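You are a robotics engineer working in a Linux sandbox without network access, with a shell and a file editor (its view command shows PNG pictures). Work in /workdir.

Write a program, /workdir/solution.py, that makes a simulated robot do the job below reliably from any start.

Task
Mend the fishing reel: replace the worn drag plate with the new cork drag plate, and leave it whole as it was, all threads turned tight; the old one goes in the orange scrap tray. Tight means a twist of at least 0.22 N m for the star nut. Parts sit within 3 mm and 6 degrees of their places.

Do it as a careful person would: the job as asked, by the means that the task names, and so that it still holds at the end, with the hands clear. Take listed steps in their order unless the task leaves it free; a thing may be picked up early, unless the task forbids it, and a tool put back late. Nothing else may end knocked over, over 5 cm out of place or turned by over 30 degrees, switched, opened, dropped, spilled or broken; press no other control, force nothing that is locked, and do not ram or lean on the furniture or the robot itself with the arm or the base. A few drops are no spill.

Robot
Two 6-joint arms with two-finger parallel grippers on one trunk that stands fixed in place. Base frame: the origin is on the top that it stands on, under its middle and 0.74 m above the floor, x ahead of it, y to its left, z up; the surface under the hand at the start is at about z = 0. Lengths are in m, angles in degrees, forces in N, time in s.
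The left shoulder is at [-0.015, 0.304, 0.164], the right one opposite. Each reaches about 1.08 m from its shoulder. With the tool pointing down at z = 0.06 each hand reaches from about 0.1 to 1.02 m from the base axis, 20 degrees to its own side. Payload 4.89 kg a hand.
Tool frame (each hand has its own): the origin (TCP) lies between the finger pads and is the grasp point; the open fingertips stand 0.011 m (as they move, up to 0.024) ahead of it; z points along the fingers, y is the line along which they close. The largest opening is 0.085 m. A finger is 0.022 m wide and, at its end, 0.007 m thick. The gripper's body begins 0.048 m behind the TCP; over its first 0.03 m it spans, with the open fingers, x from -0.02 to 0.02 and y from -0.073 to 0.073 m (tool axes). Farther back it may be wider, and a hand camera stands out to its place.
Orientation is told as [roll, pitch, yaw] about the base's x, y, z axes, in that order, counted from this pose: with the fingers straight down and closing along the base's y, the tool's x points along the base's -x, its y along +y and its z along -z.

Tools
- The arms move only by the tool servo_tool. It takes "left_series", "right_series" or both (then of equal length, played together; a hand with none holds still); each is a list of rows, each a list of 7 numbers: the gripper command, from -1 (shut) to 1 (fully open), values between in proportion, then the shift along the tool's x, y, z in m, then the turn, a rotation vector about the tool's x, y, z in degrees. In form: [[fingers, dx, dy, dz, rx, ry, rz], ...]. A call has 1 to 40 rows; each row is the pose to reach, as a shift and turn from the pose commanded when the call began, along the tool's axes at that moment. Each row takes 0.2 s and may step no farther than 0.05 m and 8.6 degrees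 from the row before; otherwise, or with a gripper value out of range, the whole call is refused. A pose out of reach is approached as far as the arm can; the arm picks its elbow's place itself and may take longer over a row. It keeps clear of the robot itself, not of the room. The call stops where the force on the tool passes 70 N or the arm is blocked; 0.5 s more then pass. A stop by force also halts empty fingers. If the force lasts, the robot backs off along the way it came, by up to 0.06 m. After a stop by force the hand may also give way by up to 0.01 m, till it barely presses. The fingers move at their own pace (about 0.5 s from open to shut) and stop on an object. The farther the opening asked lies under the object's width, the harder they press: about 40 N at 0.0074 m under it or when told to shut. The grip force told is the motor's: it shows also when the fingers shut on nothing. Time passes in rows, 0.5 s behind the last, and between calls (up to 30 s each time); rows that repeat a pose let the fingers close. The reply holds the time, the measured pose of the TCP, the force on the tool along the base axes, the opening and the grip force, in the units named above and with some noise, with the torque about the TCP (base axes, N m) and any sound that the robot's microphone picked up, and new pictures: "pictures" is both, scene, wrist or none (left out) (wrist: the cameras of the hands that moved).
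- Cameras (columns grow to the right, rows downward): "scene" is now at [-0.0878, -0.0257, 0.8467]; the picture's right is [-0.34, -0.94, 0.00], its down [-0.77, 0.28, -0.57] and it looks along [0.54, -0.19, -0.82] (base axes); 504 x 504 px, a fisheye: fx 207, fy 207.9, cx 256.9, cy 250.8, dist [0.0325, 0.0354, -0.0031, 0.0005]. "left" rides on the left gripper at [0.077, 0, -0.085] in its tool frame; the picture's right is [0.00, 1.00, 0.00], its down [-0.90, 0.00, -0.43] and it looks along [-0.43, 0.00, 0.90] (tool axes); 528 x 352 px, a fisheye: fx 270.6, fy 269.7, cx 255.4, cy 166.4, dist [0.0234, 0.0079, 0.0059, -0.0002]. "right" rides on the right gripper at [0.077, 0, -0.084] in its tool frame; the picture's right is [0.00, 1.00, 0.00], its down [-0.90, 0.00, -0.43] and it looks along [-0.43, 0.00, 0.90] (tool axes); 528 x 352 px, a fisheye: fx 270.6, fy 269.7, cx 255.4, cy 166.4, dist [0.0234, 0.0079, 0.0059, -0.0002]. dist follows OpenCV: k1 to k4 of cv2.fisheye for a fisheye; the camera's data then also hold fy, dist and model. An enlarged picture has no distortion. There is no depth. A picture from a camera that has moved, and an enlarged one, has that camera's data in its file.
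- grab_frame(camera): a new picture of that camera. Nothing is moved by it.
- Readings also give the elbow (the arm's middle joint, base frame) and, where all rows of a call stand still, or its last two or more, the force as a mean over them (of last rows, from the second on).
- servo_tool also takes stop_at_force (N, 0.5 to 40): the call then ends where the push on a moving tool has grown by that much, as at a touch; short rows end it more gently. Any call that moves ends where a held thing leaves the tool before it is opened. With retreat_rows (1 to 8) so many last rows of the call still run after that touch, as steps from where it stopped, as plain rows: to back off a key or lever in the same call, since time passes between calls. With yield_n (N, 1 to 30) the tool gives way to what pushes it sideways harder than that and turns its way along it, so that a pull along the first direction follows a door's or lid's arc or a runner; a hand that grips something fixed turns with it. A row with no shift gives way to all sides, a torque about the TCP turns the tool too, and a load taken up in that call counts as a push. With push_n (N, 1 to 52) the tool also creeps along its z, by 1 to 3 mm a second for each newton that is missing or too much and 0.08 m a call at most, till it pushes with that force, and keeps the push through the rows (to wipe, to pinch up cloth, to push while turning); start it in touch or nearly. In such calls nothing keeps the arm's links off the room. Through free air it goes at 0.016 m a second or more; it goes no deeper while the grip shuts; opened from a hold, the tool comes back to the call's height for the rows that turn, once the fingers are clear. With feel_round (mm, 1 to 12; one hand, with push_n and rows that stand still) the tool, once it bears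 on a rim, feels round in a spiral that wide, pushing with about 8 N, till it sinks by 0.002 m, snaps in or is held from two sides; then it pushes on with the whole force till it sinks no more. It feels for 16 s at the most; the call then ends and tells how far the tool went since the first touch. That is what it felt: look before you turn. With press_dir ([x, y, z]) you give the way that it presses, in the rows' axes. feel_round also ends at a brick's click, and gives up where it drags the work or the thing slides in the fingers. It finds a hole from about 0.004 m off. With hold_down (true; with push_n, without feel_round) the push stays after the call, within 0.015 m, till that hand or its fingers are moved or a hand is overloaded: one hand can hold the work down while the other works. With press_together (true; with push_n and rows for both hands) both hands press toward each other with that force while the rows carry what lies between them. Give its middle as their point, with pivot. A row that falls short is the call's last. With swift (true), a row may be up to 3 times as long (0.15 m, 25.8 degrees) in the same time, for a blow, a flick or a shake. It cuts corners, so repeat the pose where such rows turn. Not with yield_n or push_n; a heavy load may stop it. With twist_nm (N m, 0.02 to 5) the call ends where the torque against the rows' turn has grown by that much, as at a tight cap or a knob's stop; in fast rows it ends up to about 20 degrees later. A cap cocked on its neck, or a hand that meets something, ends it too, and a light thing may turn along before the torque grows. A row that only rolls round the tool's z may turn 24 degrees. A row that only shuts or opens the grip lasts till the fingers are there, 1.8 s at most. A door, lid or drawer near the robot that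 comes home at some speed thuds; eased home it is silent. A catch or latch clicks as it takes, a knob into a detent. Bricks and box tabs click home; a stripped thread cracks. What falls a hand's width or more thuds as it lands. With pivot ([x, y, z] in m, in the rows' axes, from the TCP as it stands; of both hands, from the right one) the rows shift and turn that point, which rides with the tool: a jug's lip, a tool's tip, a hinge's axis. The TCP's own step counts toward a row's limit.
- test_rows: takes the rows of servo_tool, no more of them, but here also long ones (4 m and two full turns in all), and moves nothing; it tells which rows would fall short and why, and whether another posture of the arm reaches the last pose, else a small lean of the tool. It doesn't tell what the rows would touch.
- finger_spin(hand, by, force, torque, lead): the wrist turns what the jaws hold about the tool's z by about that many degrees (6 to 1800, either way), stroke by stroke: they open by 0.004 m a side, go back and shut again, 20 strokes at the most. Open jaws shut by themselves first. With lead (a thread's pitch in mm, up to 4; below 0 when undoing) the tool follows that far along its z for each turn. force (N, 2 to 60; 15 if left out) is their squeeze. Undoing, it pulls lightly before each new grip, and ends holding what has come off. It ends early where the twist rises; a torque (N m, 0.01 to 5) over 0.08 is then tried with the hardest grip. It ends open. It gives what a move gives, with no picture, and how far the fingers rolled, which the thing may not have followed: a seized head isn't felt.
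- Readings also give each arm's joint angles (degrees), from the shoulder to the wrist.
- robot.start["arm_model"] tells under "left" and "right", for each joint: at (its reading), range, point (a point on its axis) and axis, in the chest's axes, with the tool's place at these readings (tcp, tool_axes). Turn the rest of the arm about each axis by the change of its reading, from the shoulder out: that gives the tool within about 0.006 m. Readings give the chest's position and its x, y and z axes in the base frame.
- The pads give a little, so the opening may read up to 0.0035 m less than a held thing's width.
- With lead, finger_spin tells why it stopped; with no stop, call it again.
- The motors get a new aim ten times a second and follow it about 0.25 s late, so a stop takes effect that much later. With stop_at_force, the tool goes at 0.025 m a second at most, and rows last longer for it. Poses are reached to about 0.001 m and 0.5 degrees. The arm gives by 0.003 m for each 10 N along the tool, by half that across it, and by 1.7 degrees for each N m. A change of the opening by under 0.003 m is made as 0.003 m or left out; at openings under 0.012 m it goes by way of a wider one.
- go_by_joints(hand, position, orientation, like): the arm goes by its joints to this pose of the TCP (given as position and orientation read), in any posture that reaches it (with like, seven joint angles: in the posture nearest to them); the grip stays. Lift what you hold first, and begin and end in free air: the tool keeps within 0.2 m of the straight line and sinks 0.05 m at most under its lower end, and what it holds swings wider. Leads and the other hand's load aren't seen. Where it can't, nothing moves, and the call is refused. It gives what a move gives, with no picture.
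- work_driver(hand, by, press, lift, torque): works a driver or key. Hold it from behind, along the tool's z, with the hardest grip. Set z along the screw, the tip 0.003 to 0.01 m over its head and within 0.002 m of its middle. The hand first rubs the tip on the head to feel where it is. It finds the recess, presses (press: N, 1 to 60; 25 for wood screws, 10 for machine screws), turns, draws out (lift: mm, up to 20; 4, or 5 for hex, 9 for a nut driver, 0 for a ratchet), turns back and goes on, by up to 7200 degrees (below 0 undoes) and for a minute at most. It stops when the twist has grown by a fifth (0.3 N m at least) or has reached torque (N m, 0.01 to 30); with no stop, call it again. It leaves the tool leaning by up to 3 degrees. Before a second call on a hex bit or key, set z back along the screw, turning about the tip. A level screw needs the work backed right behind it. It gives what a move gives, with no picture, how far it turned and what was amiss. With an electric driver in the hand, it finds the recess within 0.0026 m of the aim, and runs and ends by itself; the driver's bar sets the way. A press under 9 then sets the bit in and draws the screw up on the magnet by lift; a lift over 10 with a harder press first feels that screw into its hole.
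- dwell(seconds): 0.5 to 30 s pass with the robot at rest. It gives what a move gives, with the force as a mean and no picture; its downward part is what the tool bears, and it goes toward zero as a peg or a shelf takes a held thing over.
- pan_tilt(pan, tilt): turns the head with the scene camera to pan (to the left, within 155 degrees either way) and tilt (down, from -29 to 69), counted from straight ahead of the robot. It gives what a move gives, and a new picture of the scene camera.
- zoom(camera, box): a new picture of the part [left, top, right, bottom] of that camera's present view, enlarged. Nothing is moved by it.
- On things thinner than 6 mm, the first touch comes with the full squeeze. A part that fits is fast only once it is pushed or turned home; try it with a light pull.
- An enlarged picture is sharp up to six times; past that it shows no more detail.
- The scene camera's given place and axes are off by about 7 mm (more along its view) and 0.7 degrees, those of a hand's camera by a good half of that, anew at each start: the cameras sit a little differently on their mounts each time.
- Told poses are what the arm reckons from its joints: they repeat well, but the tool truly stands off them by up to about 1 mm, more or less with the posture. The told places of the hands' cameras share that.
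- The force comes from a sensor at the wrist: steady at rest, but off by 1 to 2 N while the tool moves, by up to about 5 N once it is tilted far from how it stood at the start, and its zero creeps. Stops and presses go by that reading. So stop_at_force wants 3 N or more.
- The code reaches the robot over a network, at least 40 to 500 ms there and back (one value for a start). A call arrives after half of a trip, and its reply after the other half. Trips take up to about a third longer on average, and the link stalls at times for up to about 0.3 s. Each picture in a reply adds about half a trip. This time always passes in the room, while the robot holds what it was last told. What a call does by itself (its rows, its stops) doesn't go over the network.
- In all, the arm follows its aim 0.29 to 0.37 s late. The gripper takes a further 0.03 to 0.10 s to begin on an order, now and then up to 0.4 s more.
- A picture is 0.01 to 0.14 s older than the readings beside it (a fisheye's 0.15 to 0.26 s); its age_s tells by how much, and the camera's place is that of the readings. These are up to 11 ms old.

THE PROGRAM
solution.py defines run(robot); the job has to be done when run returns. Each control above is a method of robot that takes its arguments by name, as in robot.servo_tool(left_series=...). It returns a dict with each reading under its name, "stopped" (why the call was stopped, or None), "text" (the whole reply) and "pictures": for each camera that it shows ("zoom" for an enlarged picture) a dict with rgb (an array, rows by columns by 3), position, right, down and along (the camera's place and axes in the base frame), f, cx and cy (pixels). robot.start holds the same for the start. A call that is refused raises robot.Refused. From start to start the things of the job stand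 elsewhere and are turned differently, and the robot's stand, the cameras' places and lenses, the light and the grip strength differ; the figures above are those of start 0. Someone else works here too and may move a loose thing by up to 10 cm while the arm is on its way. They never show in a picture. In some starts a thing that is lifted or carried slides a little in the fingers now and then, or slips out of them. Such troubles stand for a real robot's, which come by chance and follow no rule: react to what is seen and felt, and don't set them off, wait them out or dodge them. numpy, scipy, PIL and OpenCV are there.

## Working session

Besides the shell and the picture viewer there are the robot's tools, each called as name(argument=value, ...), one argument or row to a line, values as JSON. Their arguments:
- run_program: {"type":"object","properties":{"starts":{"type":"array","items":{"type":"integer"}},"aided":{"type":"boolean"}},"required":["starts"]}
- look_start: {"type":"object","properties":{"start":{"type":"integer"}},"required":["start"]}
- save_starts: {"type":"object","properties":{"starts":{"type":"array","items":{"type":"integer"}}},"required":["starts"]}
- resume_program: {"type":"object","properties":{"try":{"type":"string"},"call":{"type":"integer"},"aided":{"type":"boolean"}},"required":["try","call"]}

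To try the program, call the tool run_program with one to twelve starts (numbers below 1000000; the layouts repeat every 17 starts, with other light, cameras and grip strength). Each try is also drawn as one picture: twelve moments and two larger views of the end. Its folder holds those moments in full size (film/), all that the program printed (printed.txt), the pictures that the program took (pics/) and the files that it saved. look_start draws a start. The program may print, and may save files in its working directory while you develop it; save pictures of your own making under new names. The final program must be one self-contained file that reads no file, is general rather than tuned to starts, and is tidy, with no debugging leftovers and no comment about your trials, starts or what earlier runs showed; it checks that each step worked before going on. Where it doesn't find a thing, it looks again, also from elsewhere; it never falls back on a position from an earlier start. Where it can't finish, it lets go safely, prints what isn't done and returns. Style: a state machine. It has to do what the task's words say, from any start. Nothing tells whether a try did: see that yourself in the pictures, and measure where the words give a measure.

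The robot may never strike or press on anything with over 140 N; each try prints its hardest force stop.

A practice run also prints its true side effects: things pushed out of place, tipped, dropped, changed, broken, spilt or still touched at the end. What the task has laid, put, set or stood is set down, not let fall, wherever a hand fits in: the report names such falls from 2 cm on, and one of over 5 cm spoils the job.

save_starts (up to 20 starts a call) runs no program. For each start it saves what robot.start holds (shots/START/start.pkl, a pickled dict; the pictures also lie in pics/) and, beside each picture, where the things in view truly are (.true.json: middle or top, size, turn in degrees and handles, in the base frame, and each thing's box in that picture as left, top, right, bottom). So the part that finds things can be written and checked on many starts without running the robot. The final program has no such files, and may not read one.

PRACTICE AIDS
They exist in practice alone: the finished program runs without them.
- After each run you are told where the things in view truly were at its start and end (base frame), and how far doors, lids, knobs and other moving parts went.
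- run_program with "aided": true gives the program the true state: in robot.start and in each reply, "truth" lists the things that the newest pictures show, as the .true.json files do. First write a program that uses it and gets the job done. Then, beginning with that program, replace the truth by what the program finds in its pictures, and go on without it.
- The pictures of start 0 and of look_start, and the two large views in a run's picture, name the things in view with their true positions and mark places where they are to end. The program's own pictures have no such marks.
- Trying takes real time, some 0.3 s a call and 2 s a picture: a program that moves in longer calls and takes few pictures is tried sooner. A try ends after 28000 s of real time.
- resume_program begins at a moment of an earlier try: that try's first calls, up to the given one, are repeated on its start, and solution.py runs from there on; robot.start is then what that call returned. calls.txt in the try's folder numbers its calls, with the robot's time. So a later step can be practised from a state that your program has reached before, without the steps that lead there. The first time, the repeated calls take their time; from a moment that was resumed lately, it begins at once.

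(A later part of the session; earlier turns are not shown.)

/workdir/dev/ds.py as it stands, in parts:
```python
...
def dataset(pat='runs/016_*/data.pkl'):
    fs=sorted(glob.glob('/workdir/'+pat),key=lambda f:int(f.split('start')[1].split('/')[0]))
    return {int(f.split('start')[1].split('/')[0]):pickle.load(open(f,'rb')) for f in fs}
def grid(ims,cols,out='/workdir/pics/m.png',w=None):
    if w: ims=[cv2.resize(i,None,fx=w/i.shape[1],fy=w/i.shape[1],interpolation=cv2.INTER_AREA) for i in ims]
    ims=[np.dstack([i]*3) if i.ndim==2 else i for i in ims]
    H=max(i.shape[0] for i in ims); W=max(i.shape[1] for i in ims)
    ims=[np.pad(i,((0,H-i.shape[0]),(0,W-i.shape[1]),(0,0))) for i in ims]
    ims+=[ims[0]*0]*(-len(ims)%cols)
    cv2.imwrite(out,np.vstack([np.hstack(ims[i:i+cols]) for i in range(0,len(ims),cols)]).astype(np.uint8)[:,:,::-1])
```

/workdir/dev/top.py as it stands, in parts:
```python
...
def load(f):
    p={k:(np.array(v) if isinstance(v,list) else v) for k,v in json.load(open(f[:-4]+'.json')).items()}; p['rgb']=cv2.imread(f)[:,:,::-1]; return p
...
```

View /workdir/pics/m.png

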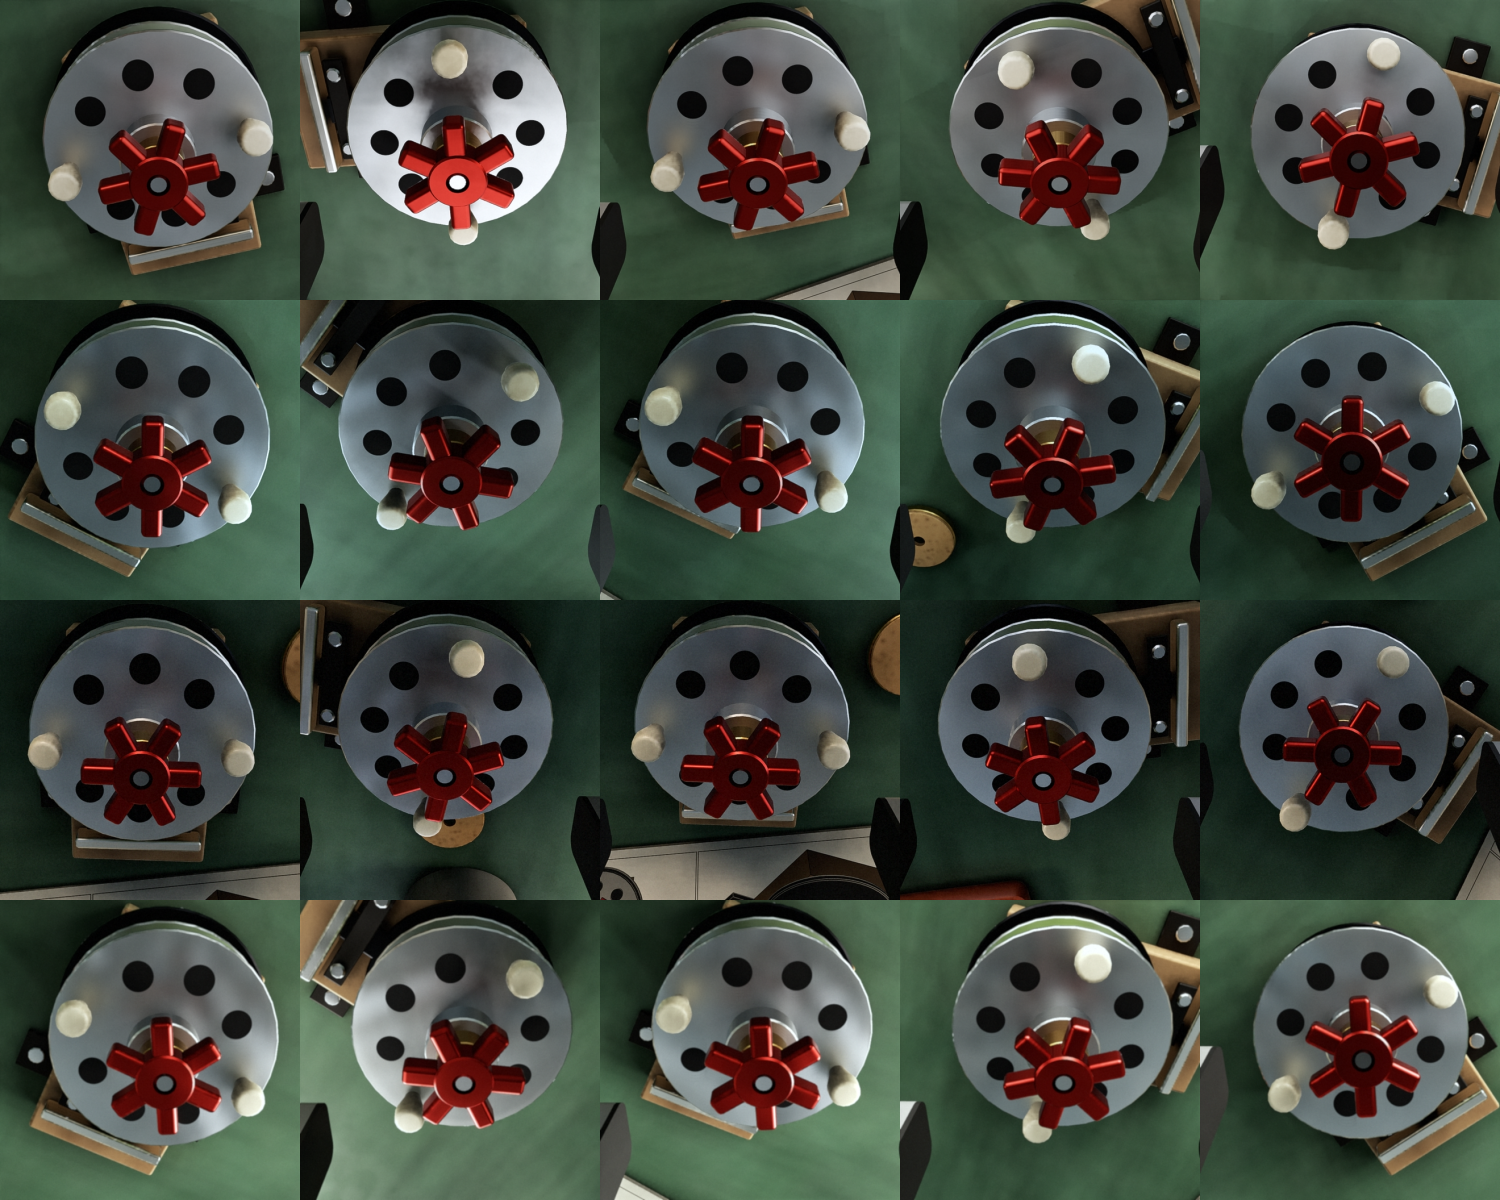

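```bash
cd /workdir && ls && cat dev/base.py && cat dev/ds.py dev/top.py dev/mont.py && cat dev/e13.py
```

```text
dev
pics
runs
shots
solution.py
start0
import numpy as np, cv2, pickle
from scipy.spatial.transform import Rotation as Rot
R0=np.diag([-1.,1.,-1.])
def rpy2R(o): return Rot.from_euler('xyz',o,degrees=True).as_matrix()@R0
def yawR(y): return rpy2R([0,0,y])
def project(p,X):
    X=np.atleast_2d(X)-p['position']
    x,y,z=X@p['right'],X@p['down'],X@p['along']
    if p.get('model')=='fisheye':
        r=np.hypot(x,y); th=np.arctan2(r,z); k=p['dist']
        d=th*(1+k[0]*th**2+k[1]*th**4+k[2]*th**6+k[3]*th**8)/np.maximum(r,1e-12)
        return np.c_[p['cx']+p['f']*x*d,p['cy']+p['fy']*y*d]
    return np.c_[p['cx']+p['f']*x/z,p['cy']+p.get('fy',p['f'])*y/z]
class Bot:
    def __init__(s,robot):
        s.r=robot; s.last=robot.start; s.grip={h:float(np.clip(robot.start[h+'_grip_width']/0.085*2-1,-1,1)) for h in('left','right')}
        for h in s.grip:
            if robot.start[h+'_finger_force']>5: s.grip[h]=-1
        s.cams=dict(robot.start.get('pictures',{}))
        s.log=[]
    def take(s,r):
        if 'right_position' in r: s.last=r
        for c,p in r.get('pictures',{}).items():
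            if c!='zoom': s.cams[c]=p
        return r
    def pose(s,h): return np.array(s.last[h+'_position']),rpy2R(s.last[h+'_orientation'])
    def show(s,h,tag=''):
        l=s.last; print(tag,'t',l['t'],l[h+'_position'],l[h+'_orientation'],'F',l[h+'_ft_force'],'T',l[h+'_ft_torque'],'w',l[h+'_grip_width'],l[h+'_finger_force'],'q',l[h+'_joint angles'],l['stopped'])
    def rows(s,h,P,R,step=0.04,turn=8,hold=1):
        p,Rc=s.pose(h); d=Rc.T@(np.array(P)-p); rv=Rot.from_matrix(Rc.T@R).as_rotvec(degrees=True)
        n=int(max(1,np.ceil(np.linalg.norm(d)/step),np.ceil(np.linalg.norm(rv)/turn)))
        rows=[[s.grip[h],*(d*k/n),*(rv*k/n)] for k in range(1,n+1)]
        return [[float(x) for x in r] for r in rows+[rows[-1]]*hold]
    def move(s,h,P,R=None,step=0.04,turn=8,hold=1,pictures='none',**kw):
        if R is None: R=s.pose(h)[1]
        return s.take(s.r.servo_tool(**{h+'_series':s.rows(h,P,R,step,turn,hold)},pictures=pictures,**kw))
    def jaw(s,h,w,n=2):
        s.grip[h]=float(np.clip(w/0.085*2-1,-1,1))
        return s.take(s.r.servo_tool(**{h+'_series':[[s.grip[h],0,0,0,0,0,0]]*n},pictures='none'))
    def frame(s,c):
        return s.take(s.r.grab_frame(camera=c))['pictures'][c]
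    def zoom(s,c,uv,half):
        u,v=uv; a=1.5 if c!='scene' else 1
        p=s.r.zoom(camera=c,box=[int(u-half*a),int(v-half),int(u+half*a),int(v+half)])['pictures']['zoom']
        return p
def truth(robot,name):
    for t in robot.start['truth']:
        if t['name']==name: return t
def tip(w): return 0.011+np.sqrt(0.0575**2-(0.037-(0.0854-w)/2)**2)-0.044
def short(r,h='right'):
    return '\n'.join(l for l in r['text'].split('\n') if not l.startswith(('left_' if h=='right' else 'right_','chest','head',h+'_elbow',h+'_joint')))
class Hand:
    def __init__(s,b,h):
        s.b,s.h,s.r=b,h,b.r; s.sync(); s.g=b.grip[h]
    def sync(s): s.P,s.R=s.b.pose(s.h)
    def F(s): return np.array(s.b.last[s.h+'_ft_force'])
    def yaw(s): return np.degrees(np.arctan2(-s.R[1,0],-s.R[0,0]))
    def q(s): return s.b.last[s.h+'_joint angles']
    def go(s,P=None,yaw=None,step=0.045,hold=0,tag='',pictures='none',R=None,turn=8,**kw):
        P=s.P if P is None else np.array(P,float)
        y0=s.yaw()
        if R is None:
            dy=0 if yaw is None else (yaw-y0+180)%360-180
            q7=s.q()[6]*(-1 if s.h=='right' else -1)
            if abs(q7+dy)>170: dy-=360*np.sign(dy)
            R=yawR(y0+dy)
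        else: dy=0
        Rt=Rot.from_euler('z',-dy,degrees=True).as_matrix()@R
        tilt=Rot.from_matrix(Rt@s.R.T).as_rotvec()
        n=int(max(1,np.ceil(np.linalg.norm(P-s.P)/step),np.ceil((abs(dy)+np.degrees(np.linalg.norm(tilt)))/turn)))
        rows=[]
        for k in range(1,n+1):
            Rk=Rot.from_euler('z',dy*k/n,degrees=True).as_matrix()@Rot.from_rotvec(tilt*k/n).as_matrix()@s.R
            rows.append([s.g,*map(float,s.R.T@(P-s.P)*k/n),*map(float,Rot.from_matrix(s.R.T@Rk).as_rotvec(degrees=True))])
        r=s.b.take(s.r.servo_tool(**{s.h+'_series':rows+[rows[-1]]*hold},pictures=pictures,**kw))
        s.P,s.R=P,R
        if r['stopped'] or 'push_n' in kw: s.sync()
        if tag: s.b.show(s.h,tag)
        return r
    def z(s,z,**kw): return s.go([s.P[0],s.P[1],z],**kw)
    def jaw(s,w,n=1,tag=''):
        s.g=float(np.clip(w/0.085*2-1,-1,1))
        r=s.b.take(s.r.servo_tool(**{s.h+'_series':[[s.g,0,0,0,0,0,0]]*n},pictures='none'))
        if tag: s.b.show(s.h,tag)
        return r
    def shot(s,X,half=50,name=None):
        p=s.b.frame(s.h); z=s.b.zoom(s.h,project(p,X)[0],half)
        if name: pickle.dump((z,p,s.b.pose(s.h),s.b.last[s.h+'_grip_width']),open(name+'.pkl','wb'))
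        return z
def tr(b,name):
    return [(t['centre'],t['yaw'],t['tilt'],t['size'],t['foot_top_z']) for t in b.last.get('truth',[]) if t['name']==name]
import pickle,glob,numpy as np,cv2,sys
sys.path.insert(0,'/workdir/dev')
def dataset(pat='runs/016_*/data.pkl'):
    fs=sorted(glob.glob('/workdir/'+pat),key=lambda f:int(f.split('start')[1].split('/')[0]))
    return {int(f.split('start')[1].split('/')[0]):pickle.load(open(f,'rb')) for f in fs}
def grid(ims,cols,out='/workdir/pics/m.png',w=None):
    if w: ims=[cv2.resize(i,None,fx=w/i.shape[1],fy=w/i.shape[1],interpolation=cv2.INTER_AREA) for i in ims]
    ims=[np.dstack([i]*3) if i.ndim==2 else i for i in ims]
    H=max(i.shape[0] for i in ims); W=max(i.shape[1] for i in ims)
    ims=[np.pad(i,((0,H-i.shape[0]),(0,W-i.shape[1]),(0,0))) for i in ims]
    ims+=[ims[0]*0]*(-len(ims)%cols)
    cv2.imwrite(out,np.vstack([np.hstack(ims[i:i+cols]) for i in range(0,len(ims),cols)]).astype(np.uint8)[:,:,::-1])
import sys,json,numpy as np,cv2
sys.path.insert(0,'/workdir/dev')
from base import project
def load(f):
    p={k:(np.array(v) if isinstance(v,list) else v) for k,v in json.load(open(f[:-4]+'.json')).items()}; p['rgb']=cv2.imread(f)[:,:,::-1]; return p
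def top(p,z=0,x=(1.0,-0.7),y=(0.9,-0.9),s=0.0025):
    xs=np.arange(x[0],x[1],-s); ys=np.arange(y[0],y[1],-s); X,Y=np.meshgrid(xs,ys,indexing='ij')
    uv=project(p,np.c_[X.ravel(),Y.ravel(),np.full(X.size,z)]).astype(np.float32).reshape(*X.shape,2)
    return cv2.remap(np.ascontiguousarray(p['rgb']),uv[...,0],uv[...,1],cv2.INTER_LINEAR)
if __name__=='__main__':
    ims=[]
    for f in sys.argv[1:]:
        im=top(load(f))
        for v in np.arange(-0.8,1.0,0.2):
            cv2.line(im,(0,int((1-v)/0.0025)),(720,int((1-v)/0.0025)),(255,255,0),1); cv2.line(im,(int((0.9-v)/0.0025),0),(int((0.9-v)/0.0025),700),(255,255,0),1)
            cv2.putText(im,'%.1f'%v,(0,int((1-v)/0.0025)),0,0.4,(255,0,0)); cv2.putText(im,'%.1f'%v,(int((0.9-v)/0.0025),12),0,0.4,(255,0,0))
        ims.append(im)
    cv2.imwrite('pics/m.png',np.hstack(ims)[:,:,::-1])
import sys,numpy as np
from PIL import Image, ImageDraw
def mont(fs,out,cols=3,w=528):
    ims=[]
    for f in fs:
        im=Image.open(f).convert('RGB'); im=im.resize((w,int(im.height*w/im.width)),Image.LANCZOS)
        ImageDraw.Draw(im).text((3,3),f.split('/')[-1] if len({x.split('/')[1] for x in fs})==1 else f,fill=(255,255,0)); ims.append(im)
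    rows=[ims[i:i+cols] for i in range(0,len(ims),cols)]
    H=sum(max(i.height for i in r) for r in rows); M=Image.new('RGB',(w*min(cols,len(ims)),H)); y=0
    for r in rows:
        for k,i in enumerate(r): M.paste(i,(k*w,y))
        y+=max(i.height for i in r)
    M.save(out)
if __name__=='__main__':
    mont(sys.argv[3:],'pics/m.png',int(sys.argv[1]),int(sys.argv[2]))
def run(robot):
    b=Bot(robot); H=Hand(b,'right'); L=Hand(b,'left'); D={}
    c=np.array(truth(robot,'star nut')['centre'])
    def keep(n,p): D[n]=(p,b.pose('right'),b.last['right_joint angles'])
    L.go([0.37,0.09,0.55],yaw=0)
    r=b.take(robot.pan_tilt(pan=-20,tilt=58)); p=r['pictures']['scene']; keep('scene',p)
    keep('scene_zoom',robot.zoom(camera='scene',box=[150,135,365,350])['pictures']['zoom'])
    T={t['name']:t for t in r['truth']}
    H.go([0.36,-0.36,0.33],R=rpy2R([0,25,0]),hold=1,pictures='wrist'); keep('w0',b.cams['right']); T.update({t['name']:t for t in b.last['truth']})
    H.go([0.27,-0.2,0.33],R=rpy2R([0,20,45]),hold=1,pictures='wrist'); keep('w1',b.cams['right']); T.update({t['name']:t for t in b.last['truth']})
    a=np.degrees(np.arctan2(c[1]+0.42,c[0]-0.06))-22
    H.go([c[0],c[1],0.25],R=yawR(a))
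    for k,(dy,z,lean,off) in enumerate([(0,0.2,0,0),(100,0.15,0,0),(0,0.15,0,0),(-100,0.15,0,0),(-60,0.15,20,0)]):
        if lean: H.go([c[0],c[1],z],R=rpy2R([0,lean,a+dy]),hold=1)
        else: H.go([c[0],c[1],z],yaw=a+dy,hold=1)
        P,R=b.pose('right'); cam=dict(b.cams['right']); 
        cam.update(position=P+R@[0.077,0,-0.084],right=R@[0,1,0],down=R@[-0.9,0,-0.43],along=R@[-0.43,0,0.9])
        u,v=project(cam,[c[0],c[1],0.088])[0]; hw=0.058/np.linalg.norm(cam['position']-[c[0],c[1],0.088])*270
        keep('c%d'%k,robot.zoom(camera='right',box=[int(u-hw),int(v-hw),int(u+hw),int(v+hw)])['pictures']['zoom'])
    D['truth']=T
    pickle.dump(D,open('data.pkl','wb'))
```

```bash
cd /workdir && ls runs | tr '\n' ' ' && ls shots/0 shots/0/pics && cat shots/0/pics/000_scene.true.json | head -c 4000
```

```text
002_start1 003_start0 004_start0 005_start0 006_start0 007_start1 007_start2 007_start3 008_start0 009_start0 010_start0 011_start0 012_start0 013_start1 013_start9 014_start9 015_start0 015_start13 015_start15 015_start17 015_start34 015_start5 015_start6 015_start9 016_start0 016_start1 016_start10 016_start11 016_start13 016_start15 016_start16 016_start2 016_start3 016_start4 016_start6 016_start8 shots/0:
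pics
start.pkl

shots/0/pics:
000_left.json
000_left.png
000_left.true.json
000_right.json
000_right.png
000_right.true.json
000_scene.json
000_scene.png
000_scene.true.json
{"time_s": 0.0, "things": [{"name": "new cork drag plate", "centre": [0.234, -0.204, 0.005], "size": [0.052, 0.052, 0.009], "yaw": 114.0, "tilt": 0, "foot_top_z": [0.0, 0.009], "box": [267, 286, 279, 298]}, {"name": "reel spool", "centre": [0.18, -0.102, 0.072], "size": [0.1, 0.1, 0.047], "yaw": -45.0, "tilt": 0, "foot_top_z": [0.049, 0.096], "box": [243, 292, 268, 318]}, {"name": "brass collar", "centre": [0.18, -0.102, 0.097], "size": [0.022, 0.022, 0.012], "yaw": -45.0, "tilt": 0, "foot_top_z": [0.091, 0.103]}, {"name": "star nut", "centre": [0.18, -0.102, 0.109], "size": [0.046, 0.044, 0.012], "yaw": -45.0, "tilt": 0, "foot_top_z": [0.103, 0.115], "box": [249, 296, 262, 307]}, {"name": "scrap", "top": [0.364, -0.412, 0.004], "size": [0.124, 0.104], "yaw": -47.0}, {"name": "reel leaflet", "centre": [0.37, 0.003, 0.133], "size": [0.42, 0.193, 0.265], "yaw": -47.0, "tilt": 0, "foot_top_z": [0.0, 0.265], "box": [163, 206, 259, 329]}, {"name": "blue fishing line spool", "centre": [0.742, -0.191, 0.011], "size": [0.08, 0.08, 0.022], "yaw": -45.0, "tilt": 0, "foot_top_z": [0.0, 0.022], "box": [232, 207, 245, 220]}, {"name": "orange scrap tray", "centre": [0.364, -0.412, 0.01], "size": [0.13, 0.11, 0.02], "yaw": -47.0, "tilt": 0, "foot_top_z": [0.0, 0.02], "box": [288, 241, 310, 270]}]}
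```

View /workdir/start0/pics/000_scene.png

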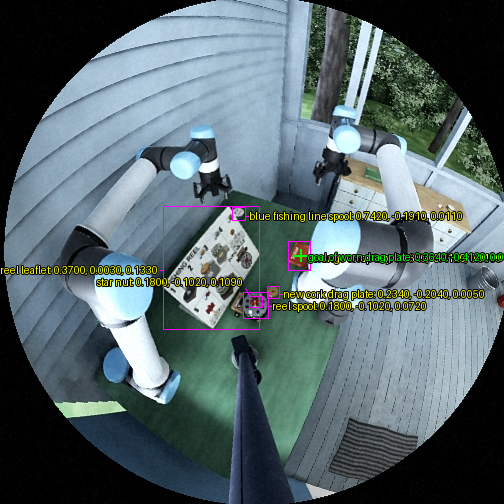

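```bash
cd /workdir && python -c "
import sys; sys.path.insert(0,'dev')
from ds import *
D=dataset()
d=D[0]
grid([d['scene_zoom'][0]['rgb'],d['w0'][0]['rgb'],d['w1'][0]['rgb'],d['c0'][0]['rgb'],d['c1'][0]['rgb'],d['c2'][0]['rgb'],d['c3'][0]['rgb'],d['c4'][0]['rgb']],4,w=480)
for k in d:
    if k!='truth': print(k,{a:(np.round(b,3) if a!='rgb' else b.shape) for a,b in d[k][0].items() if a not in ('model',) and not isinstance(b,str)})
for s in D: print(s,{k[:9]:(v.get('centre'),v['yaw']) for k,v in D[s]['truth'].items() if k in('new cork drag plate','star nut','orange scrap tray','reel leaflet')})
"
```

```text
scene {'position': array([-0.091, -0.025,  0.843]), 'right': array([-0.342, -0.94 ,  0.   ]), 'down': array([-0.796,  0.289, -0.532]), 'along': array([ 0.5  , -0.182, -0.847]), 'f': np.float64(207.0), 'cx': np.float64(256.9), 'cy': np.float64(250.8), 'fy': np.float64(207.9), 'dist': array([ 0.032,  0.035, -0.003,  0.   ]), 'age_s': np.float64(0.185), 'rgb': (504, 504, 3)}
scene_zoom {'position': array([-0.091, -0.025,  0.843]), 'right': array([-0.342, -0.94 ,  0.   ]), 'down': array([-0.796,  0.289, -0.532]), 'along': array([ 0.5  , -0.182, -0.847]), 'f': np.float64(404.0), 'cx': np.float64(250.2), 'cy': np.float64(274.4), 'age_s': np.float64(0.207), 'rgb': (504, 504, 3)}
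w0 {'position': array([ 0.326, -0.36 ,  0.439]), 'right': array([-0.002,  1.   , -0.003]), 'down': array([1.   , 0.002, 0.012]), 'along': array([ 0.012, -0.003, -1.   ]), 'f': np.float64(270.6), 'cx': np.float64(255.4), 'cy': np.float64(166.4), 'fy': np.float64(269.7), 'dist': array([ 0.023,  0.008,  0.006, -0.   ]), 'age_s': np.float64(0.209), 'rgb': (352, 528, 3)}
w1 {'position': array([ 0.24 , -0.232,  0.435]), 'right': array([-0.707,  0.708,  0.002]), 'down': array([0.704, 0.703, 0.099]), 'along': array([ 0.069,  0.071, -0.995]), 'f': np.float64(270.6), 'cx': np.float64(255.4), 'cy': np.float64(166.4), 'fy': np.float64(269.7), 'dist': array([ 0.023,  0.008,  0.006, -0.   ]), 'age_s': np.float64(0.201), 'rgb': (352, 528, 3)}
c0 {'position': array([ 0.129, -0.16 ,  0.284]), 'right': array([-0.735,  0.678,  0.003]), 'down': array([0.613, 0.662, 0.432]), 'along': array([ 0.291,  0.319, -0.902]), 'f': np.float64(905.3), 'cx': np.float64(265.5), 'cy': np.float64(337.4), 'age_s': np.float64(0.195), 'rgb': (528, 528, 3)}
c1 {'position': array([ 0.246, -0.144,  0.234]), 'right': array([-0.54 , -0.842,  0.   ]), 'down': array([-0.76 ,  0.488,  0.43 ]), 'along': array([-0.362,  0.232, -0.903]), 'f': np.float64(687.3), 'cx': np.float64(265.0), 'cy': np.float64(232.0), 'age_s': np.float64(0.202), 'rgb': (528, 528, 3)}
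c2 {'position': array([ 0.129, -0.16 ,  0.234]), 'right': array([-0.738,  0.675, -0.   ]), 'down': array([0.609, 0.665, 0.432]), 'along': array([ 0.292,  0.318, -0.902]), 'f': np.float64(686.4), 'cx': np.float64(261.9), 'cy': np.float64(233.4), 'age_s': np.float64(0.19), 'rgb': (528, 528, 3)}
c3 {'position': array([ 0.134, -0.042,  0.233]), 'right': array([ 0.793,  0.609, -0.   ]), 'down': array([ 0.55 , -0.715,  0.431]), 'along': array([ 0.262, -0.342, -0.902]), 'f': np.float64(687.3), 'cx': np.float64(265.0), 'cy': np.float64(232.0), 'age_s': np.float64(0.197), 'rgb': (528, 528, 3)}
c4 {'position': array([ 0.138, -0.093,  0.254]), 'right': array([0.22 , 0.976, 0.001]), 'down': array([ 0.971, -0.219,  0.099]), 'along': array([ 0.097, -0.021, -0.995]), 'f': np.float64(701.3), 'cx': np.float64(266.5), 'cy': np.float64(134.0), 'age_s': np.float64(0.202), 'rgb': (528, 528, 3)}
0 {'new cork ': ([0.234, -0.204, 0.005], 114.0), 'star nut': ([0.18, -0.102, 0.109], -45.0), 'orange sc': ([0.364, -0.412, 0.01], -47.0), 'reel leaf': ([0.37, 0.003, 0.133], -47.0)}
1 {'new cork ': ([0.166, -0.323, 0.005], 158.0), 'star nut': ([0.251, -0.173, 0.109], -45.0), 'orange sc': ([0.473, -0.453, 0.01], -31.0), 'reel leaf': ([0.427, 0.029, 0.133], -34.0)}
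2 {'new cork ': ([0.21, -0.312, 0.005], -141.0), 'star nut': ([0.251, -0.173, 0.109], -45.0), 'orange sc': ([0.45, -0.386, 0.01], -51.0), 'reel leaf': ([0.472, 0.055, 0.133], -31.0)}
3 {'new cork ': ([0.242, -0.333, 0.005], -58.0), 'star nut': ([0.251, -0.173, 0.109], -45.0), 'orange sc': ([0.566, -0.314, 0.01], -30.0), 'reel leaf': ([0.511, 0.038, 0.133], -46.0)}
4 {'new cork ': ([0.074, -0.278, 0.005], -114.0), 'star nut': ([0.18, -0.102, 0.109], -45.0), 'orange sc': ([0.307, -0.201, 0.01], -89.0), 'reel leaf': ([0.39, 0.008, 0.133], -42.0)}
6 {'new cork ': ([0.255, -0.245, 0.005], -8.0), 'star nut': ([0.305, -0.1, 0.109], -90.0), 'orange sc': ([0.425, -0.449, 0.01], -85.0), 'reel leaf': ([0.616, -0.103, 0.133], -103.0)}
8 {'new cork ': ([0.091, -0.048, 0.005], -162.0), 'star nut': ([0.18, -0.102, 0.109], -45.0), 'orange sc': ([0.262, -0.331, 0.01], 47.0), 'reel leaf': ([0.308, 0.075, 0.133], -36.0)}
10 {'new cork ': ([0.355, -0.026, 0.005], 111.0), 'star nut': ([0.305, -0.15, 0.109], -90.0), 'orange sc': ([0.251, -0.287, 0.01], 172.0), 'reel leaf': ([0.588, -0.167, 0.133], -99.0)}
11 {'new cork ': ([0.166, -0.28, 0.005], 26.0), 'star nut': ([0.251, -0.173, 0.109], -45.0), 'orange sc': ([0.245, -0.386, 0.01], 151.0), 'reel leaf': ([0.508, 0.049, 0.133], -48.0)}
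13 {'new cork ': ([0.282, -0.245, 0.005], -86.0), 'star nut': ([0.305, -0.15, 0.109], -90.0), 'orange sc': ([0.118, -0.213, 0.01], -27.0), 'reel leaf': ([0.647, -0.122, 0.133], -85.0)}
15 {'new cork ': ([0.374, -0.213, 0.005], -74.0), 'star nut': ([0.18, -0.102, 0.109], -45.0), 'orange sc': ([0.218, -0.322, 0.01], 0.0), 'reel leaf': ([0.421, -0.029, 0.133], -47.0)}
16 {'new cork ': ([0.198, -0.337, 0.005], -119.0), 'star nut': ([0.305, -0.15, 0.109], -90.0), 'orange sc': ([0.332, -0.506, 0.01], -86.0), 'reel leaf': ([0.576, -0.243, 0.133], -103.0)}
```

View /workdir/pics/m.png

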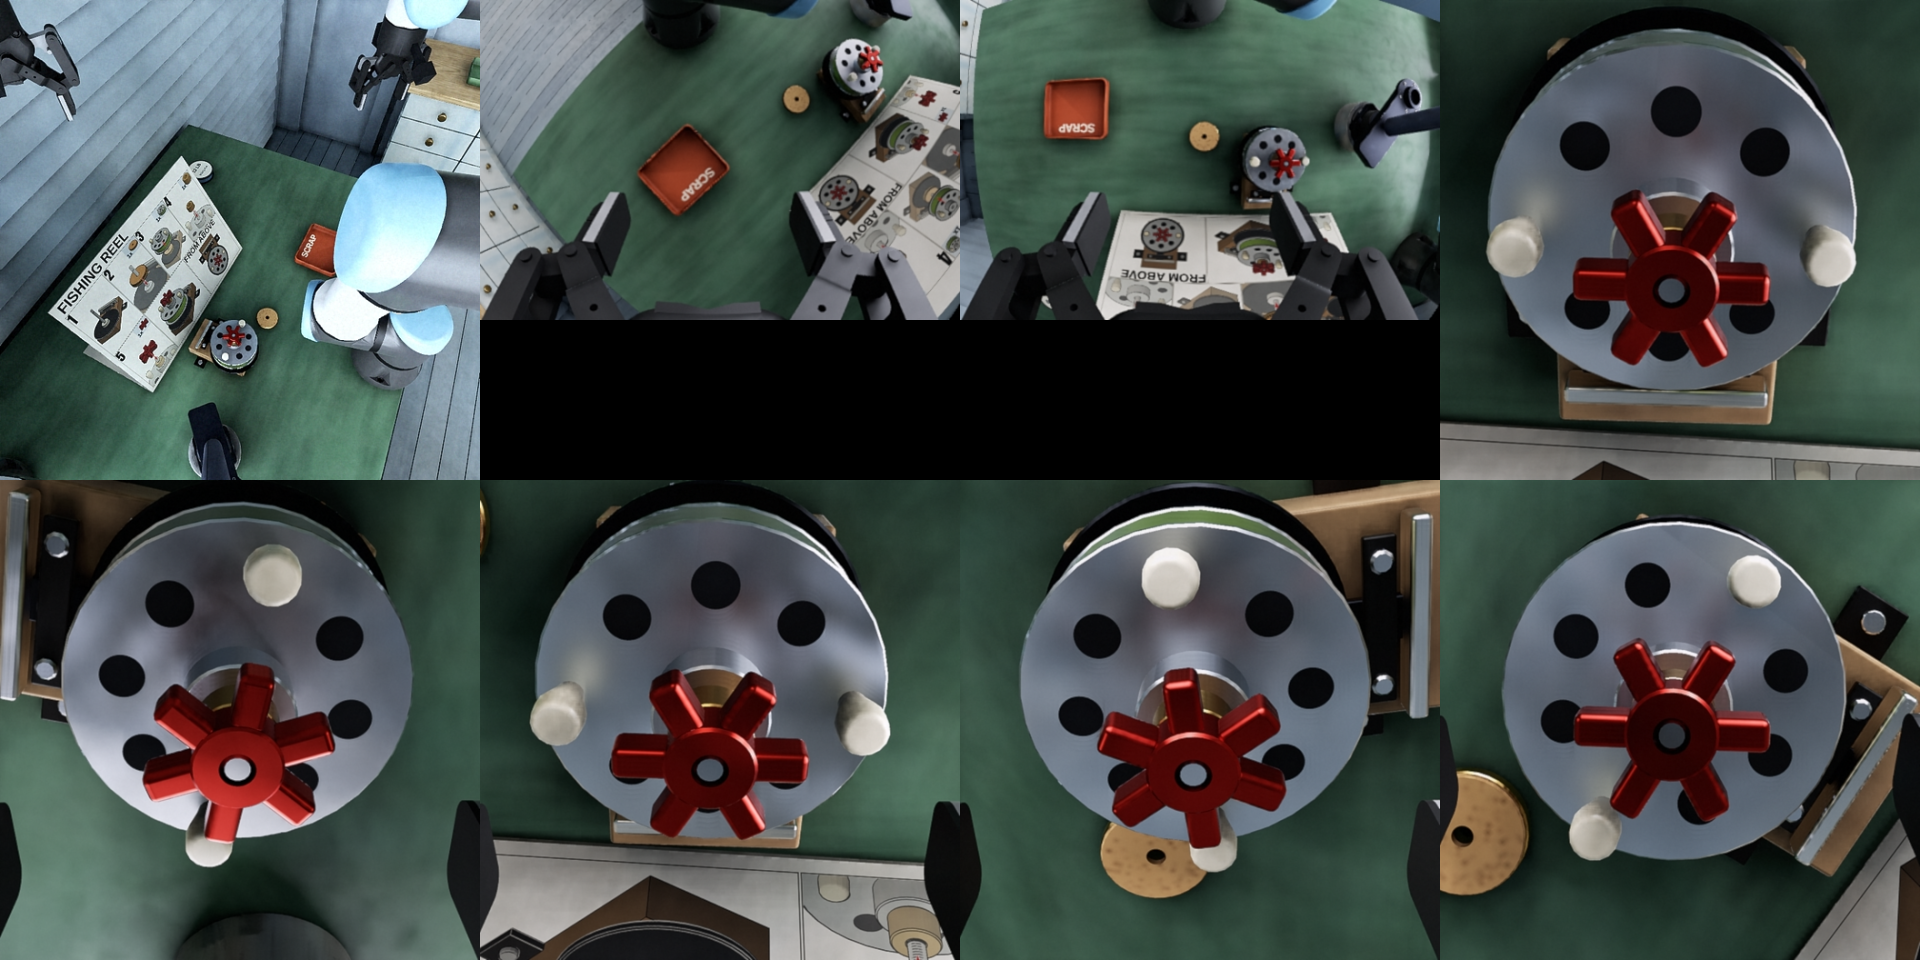

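```bash
cd /workdir && python -c "
import sys; sys.path.insert(0,'dev')
from ds import *
D=dataset()
for s in (0,1,2,3):
  for k in ('c0','c1','c2','c3','c4','w0'):
    p,(P,R),q=D[s][k]
    A=np.array([p['right'],p['down'],p['along']])
    if k in('c0','c1','w0'): print(s,k,np.round(R.T@(p['position']-P),4),np.round(A@R,4).tolist(),p['f'],p['cx'],p['cy'],p.get('fy'),p.get('dist'))
print(D[0]['c0'][0]['position'],D[0]['c0'][0]['right'],D[0]['c0'][0].keys())
"
```

```text
0 c0 [ 0.077  -0.0009 -0.0838] [[0.0016, 1.0, 0.0006], [-0.9019, 0.0017, -0.4319], [-0.4319, 0.0002, 0.9019]] 905.3 265.5 337.4 None None
0 c1 [ 0.0778  0.0005 -0.0837] [[0.0002, 1.0001, 0.0013], [-0.9027, 0.0009, -0.4302], [-0.4302, -0.0012, 0.9027]] 687.3 265.0 232.0 None None
0 w0 [ 0.0762 -0.0005 -0.0842] [[0.0009, 1.0, 0.0], [-0.9024, 0.0009, -0.4308], [-0.4308, 0.0004, 0.9024]] 270.6 255.4 166.4 269.7 [ 0.0234  0.0079  0.0059 -0.0002]
1 c0 [ 0.0771  0.0006 -0.0844] [[0.0013, 0.9999, -0.0015], [-0.9033, 0.0006, -0.4289], [-0.4288, 0.0018, 0.9033]] 906.0 265.3 333.9 None None
1 c1 [ 0.0762  0.0005 -0.0842] [[0.0014, 0.9999, 0.0003], [-0.9025, 0.0014, -0.4307], [-0.4306, 0.0004, 0.9025]] 691.9 263.6 233.5 None None
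1 w0 [ 0.0771  0.0003 -0.0839] [[0.0017, 1.0, 0.001], [-0.9031, 0.0021, -0.4294], [-0.4293, -0.0001, 0.9031]] 270.6 255.4 166.4 269.7 [ 0.0234  0.0079  0.0059 -0.0002]
2 c0 [ 0.076  -0.0002 -0.0843] [[-0.0005, 1.0, -0.0001], [-0.9024, -0.0006, -0.4311], [-0.4312, -0.0001, 0.9023]] 900.3 267.2 337.2 None None
2 c1 [ 0.0771 -0.0008 -0.0843] [[-0.0006, 1.0, 0.0009], [-0.9028, -0.0001, -0.4302], [-0.4303, -0.0011, 0.9027]] 687.3 265.0 232.0 None None
2 w0 [ 0.0762  0.0004 -0.0846] [[-0.0006, 1.0, -0.0014], [-0.9029, -0.0012, -0.4299], [-0.4299, 0.001, 0.9029]] 270.6 255.4 166.4 269.7 [ 0.0234  0.0079  0.0059 -0.0002]
3 c0 [ 0.0762  0.0008 -0.0842] [[0.0011, 1.0, 0.0005], [-0.9019, 0.0011, -0.4319], [-0.4319, 0.0001, 0.9019]] 906.8 265.3 335.6 None None
3 c1 [ 0.0762 -0.0009 -0.0841] [[0.0011, 0.9999, 0.0005], [-0.9028, 0.0013, -0.4299], [-0.43, -0.0, 0.9029]] 688.1 265.0 233.5 None None
3 w0 [ 0.0764  0.0008 -0.0841] [[0.0017, 1.0, -0.0002], [-0.9023, 0.0015, -0.4313], [-0.4313, 0.0009, 0.9023]] 270.6 255.4 166.4 269.7 [ 0.0234  0.0079  0.0059 -0.0002]
[ 0.1289 -0.1596  0.2842] [-0.7348  0.6783  0.0029] dict_keys(['position', 'right', 'down', 'along', 'f', 'cx', 'cy', 'age_s', 'rgb'])
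```

```bash
cd /workdir && python -c "
import sys; sys.path.insert(0,'dev')
from ds import *
from scipy.spatial.transform import Rotation as Rot
D=dataset()
A0=np.array([[0,1,0],[-0.9026,0,-0.4305],[-0.4305,0,0.9026]])
for s in (0,1,2,3,4):
  for k in ('w0','w1','c0','c1','c2','c3','c4'):
    p,(P,R),q=D[s][k]
    A=np.array([p['right'],p['down'],p['along']])
    Rc=A.T@A0
    print(s,k,np.round(1000*(p['position']-P-R@[0.077,0,-0.084]),1),np.round(1000*(p['position']-P-Rc@[0.077,0,-0.084]),1),np.round(Rot.from_matrix(Rc@R.T).as_rotvec(degrees=True),2))
import pickle
for s in range(6):
  st=pickle.load(open('shots/%d/start.pkl'%s,'rb')); p=st['pictures']['right']; print(s,np.round(1000*(np.array(p['position'])-st['right_position']),1),st['right_orientation'],p['right'],p['along'],p['f'],p['cx'],p['cy'])
"
```

```text
0 w0 [ 0.9 -0.5 -0.2] [ 0.9 -0.4 -0.1] [ 0.02 -0.02  0.05]
0 w1 [ 0.5 -0.6  0.1] [ 0.6 -0.4  0.2] [ 0.05 -0.05  0.09]
0 c0 [ 0.6 -0.6 -0.2] [ 0.6 -0.5 -0.1] [ 0.04 -0.08  0.09]
0 c1 [ 0.4 -0.8 -0.3] [ 0.5 -0.8 -0.3] [ 0.06 -0.06  0.01]
0 c2 [ 0.7 -0.7 -0.2] [ 0.7 -0.6 -0.1] [ 0.04 -0.05  0.12]
0 c3 [ 0.8 -0.9 -0.2] [ 0.9 -0.8 -0.2] [ 0.03 -0.09  0.05]
0 c4 [ 0.7 -0.8 -0.5] [ 0.9 -0.7 -0.4] [ 0.02 -0.1   0.11]
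1 w0 [-0.1  0.3 -0. ] [-0.3  0.3 -0. ] [-0.01  0.07  0.12]
1 w1 [-0.4  0.5 -0.3] [-0.7  0.6 -0.4] [0.01 0.14 0.07]
1 c0 [-0.4  0.5  0.4] [-0.6  0.6  0.3] [0.02 0.13 0.07]
1 c1 [-0.9  0.3  0.2] [-1.   0.3  0.2] [ 0.02 -0.    0.08]
1 c2 [-0.4  0.1  0.2] [-0.7  0.3  0.1] [0.06 0.13 0.12]
1 c3 [-0.8 -0.1  0.3] [-0.8  0.   0.2] [0.03 0.08 0.1 ]
1 c4 [-0.5  0.   0.1] [-0.7  0.1  0. ] [ 0.07  0.09 -0.04]
2 w0 [1.  0.4 0.2] [0.9 0.4 0.2] [ 0.06  0.04 -0.07]
2 w1 [ 1.1  0.3 -0.1] [ 1.1  0.5 -0. ] [ 0.08 -0.   -0.04]
2 c0 [0.9 0.3 0.3] [1.  0.3 0.4] [ 0.03 -0.03 -0.03]
2 c1 [0.7 0.4 0.3] [0.8 0.5 0.3] [ 0.02 -0.05 -0.03]
2 c2 [1.1 0.3 0.2] [1.1 0.3 0.1] [-0.    0.04  0.  ]
2 c3 [ 0.7  0.1 -0.1] [ 0.8  0.1 -0.2] [ 0.05 -0.03  0.02]
2 c4 [ 1.2 -0.1  0.3] [1.1 0.  0.3] [ 0.08  0.03 -0.03]
3 w0 [ 0.6  0.8 -0.2] [ 0.7  1.  -0.1] [ 0.05 -0.05  0.09]
3 w1 [ 0.5  1.  -0. ] [0.7 1.1 0.1] [ 0.04 -0.11  0.04]
3 c0 [0.3 1.1 0.2] [0.4 1.3 0.3] [ 0.02 -0.09  0.06]
3 c1 [0.2 1.1 0.1] [0.2 1.1 0.1] [-0.01 -0.05  0.07]
3 c2 [0.4 0.9 0. ] [0.4 1.1 0.1] [ 0.04 -0.04  0.09]
3 c3 [0.  0.7 0.2] [0.2 0.8 0.1] [ 0.07 -0.05  0.07]
3 c4 [0.2 0.8 0.1] [0.4 0.9 0.2] [ 0.05 -0.08  0.01]
4 w0 [ 0.5  1.2 -0.3] [ 0.4  1.1 -0.3] [-0.04  0.03 -0.03]
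4 w1 [ 0.4  1.1 -0.4] [ 0.3  1.  -0.4] [-0.04  0.07  0.04]
4 c0 [ 0.4  1.4 -0.3] [ 0.2  1.5 -0.4] [0.01 0.07 0.06]
4 c1 [-0.   1.  -0.1] [-0.   0.9 -0.2] [-0.1   0.03 -0.02]
4 c2 [ 0.3  1.4 -0. ] [ 0.2  1.3 -0.1] [-0.07  0.04  0.09]
4 c3 [ 0.3  0.9 -0.2] [ 0.4  0.8 -0.2] [-0.02 -0.02  0.01]
4 c4 [ 0.4  1.1 -0.3] [ 0.3  0.9 -0.3] [-0.09  0.02 -0.  ]
0 [-76.3  -1.1  83.4] [0.0, 0.0, 0.0] [-0.0012  1.      0.0015] [ 0.4312  0.0018 -0.9023] 270.6 255.4 166.4
1 [-77.5   0.4  84. ] [-0.1, -0.1, 0.1] [-2.6e-03  1.0e+00 -8.0e-04] [ 4.305e-01  4.000e-04 -9.026e-01] 270.6 255.4 166.4
2 [-75.9  -0.1  84.2] [0.0, 0.1, 0.1] [-8.0e-04  1.0e+00  1.3e-03] [ 0.4293  0.0016 -0.9032] 270.6 255.4 166.4
3 [-76.7   1.   83.8] [0.0, 0.0, 0.0] [-1.7e-03  1.0e+00  5.0e-04] [ 0.4311  0.0012 -0.9023] 270.6 255.4 166.4
4 [-76.9   0.9  84. ] [0.0, 0.0, 0.1] [-1.4e-03  1.0e+00 -6.0e-04] [ 4.294e-01  1.000e-04 -9.031e-01] 270.6 255.4 166.4
5 [-76.    0.4  84.3] [0.0, 0.0, 0.0] [-1.1e-03  1.0e+00 -2.0e-04] [ 4.299e-01  3.000e-04 -9.029e-01] 270.6 255.4 166.4
```

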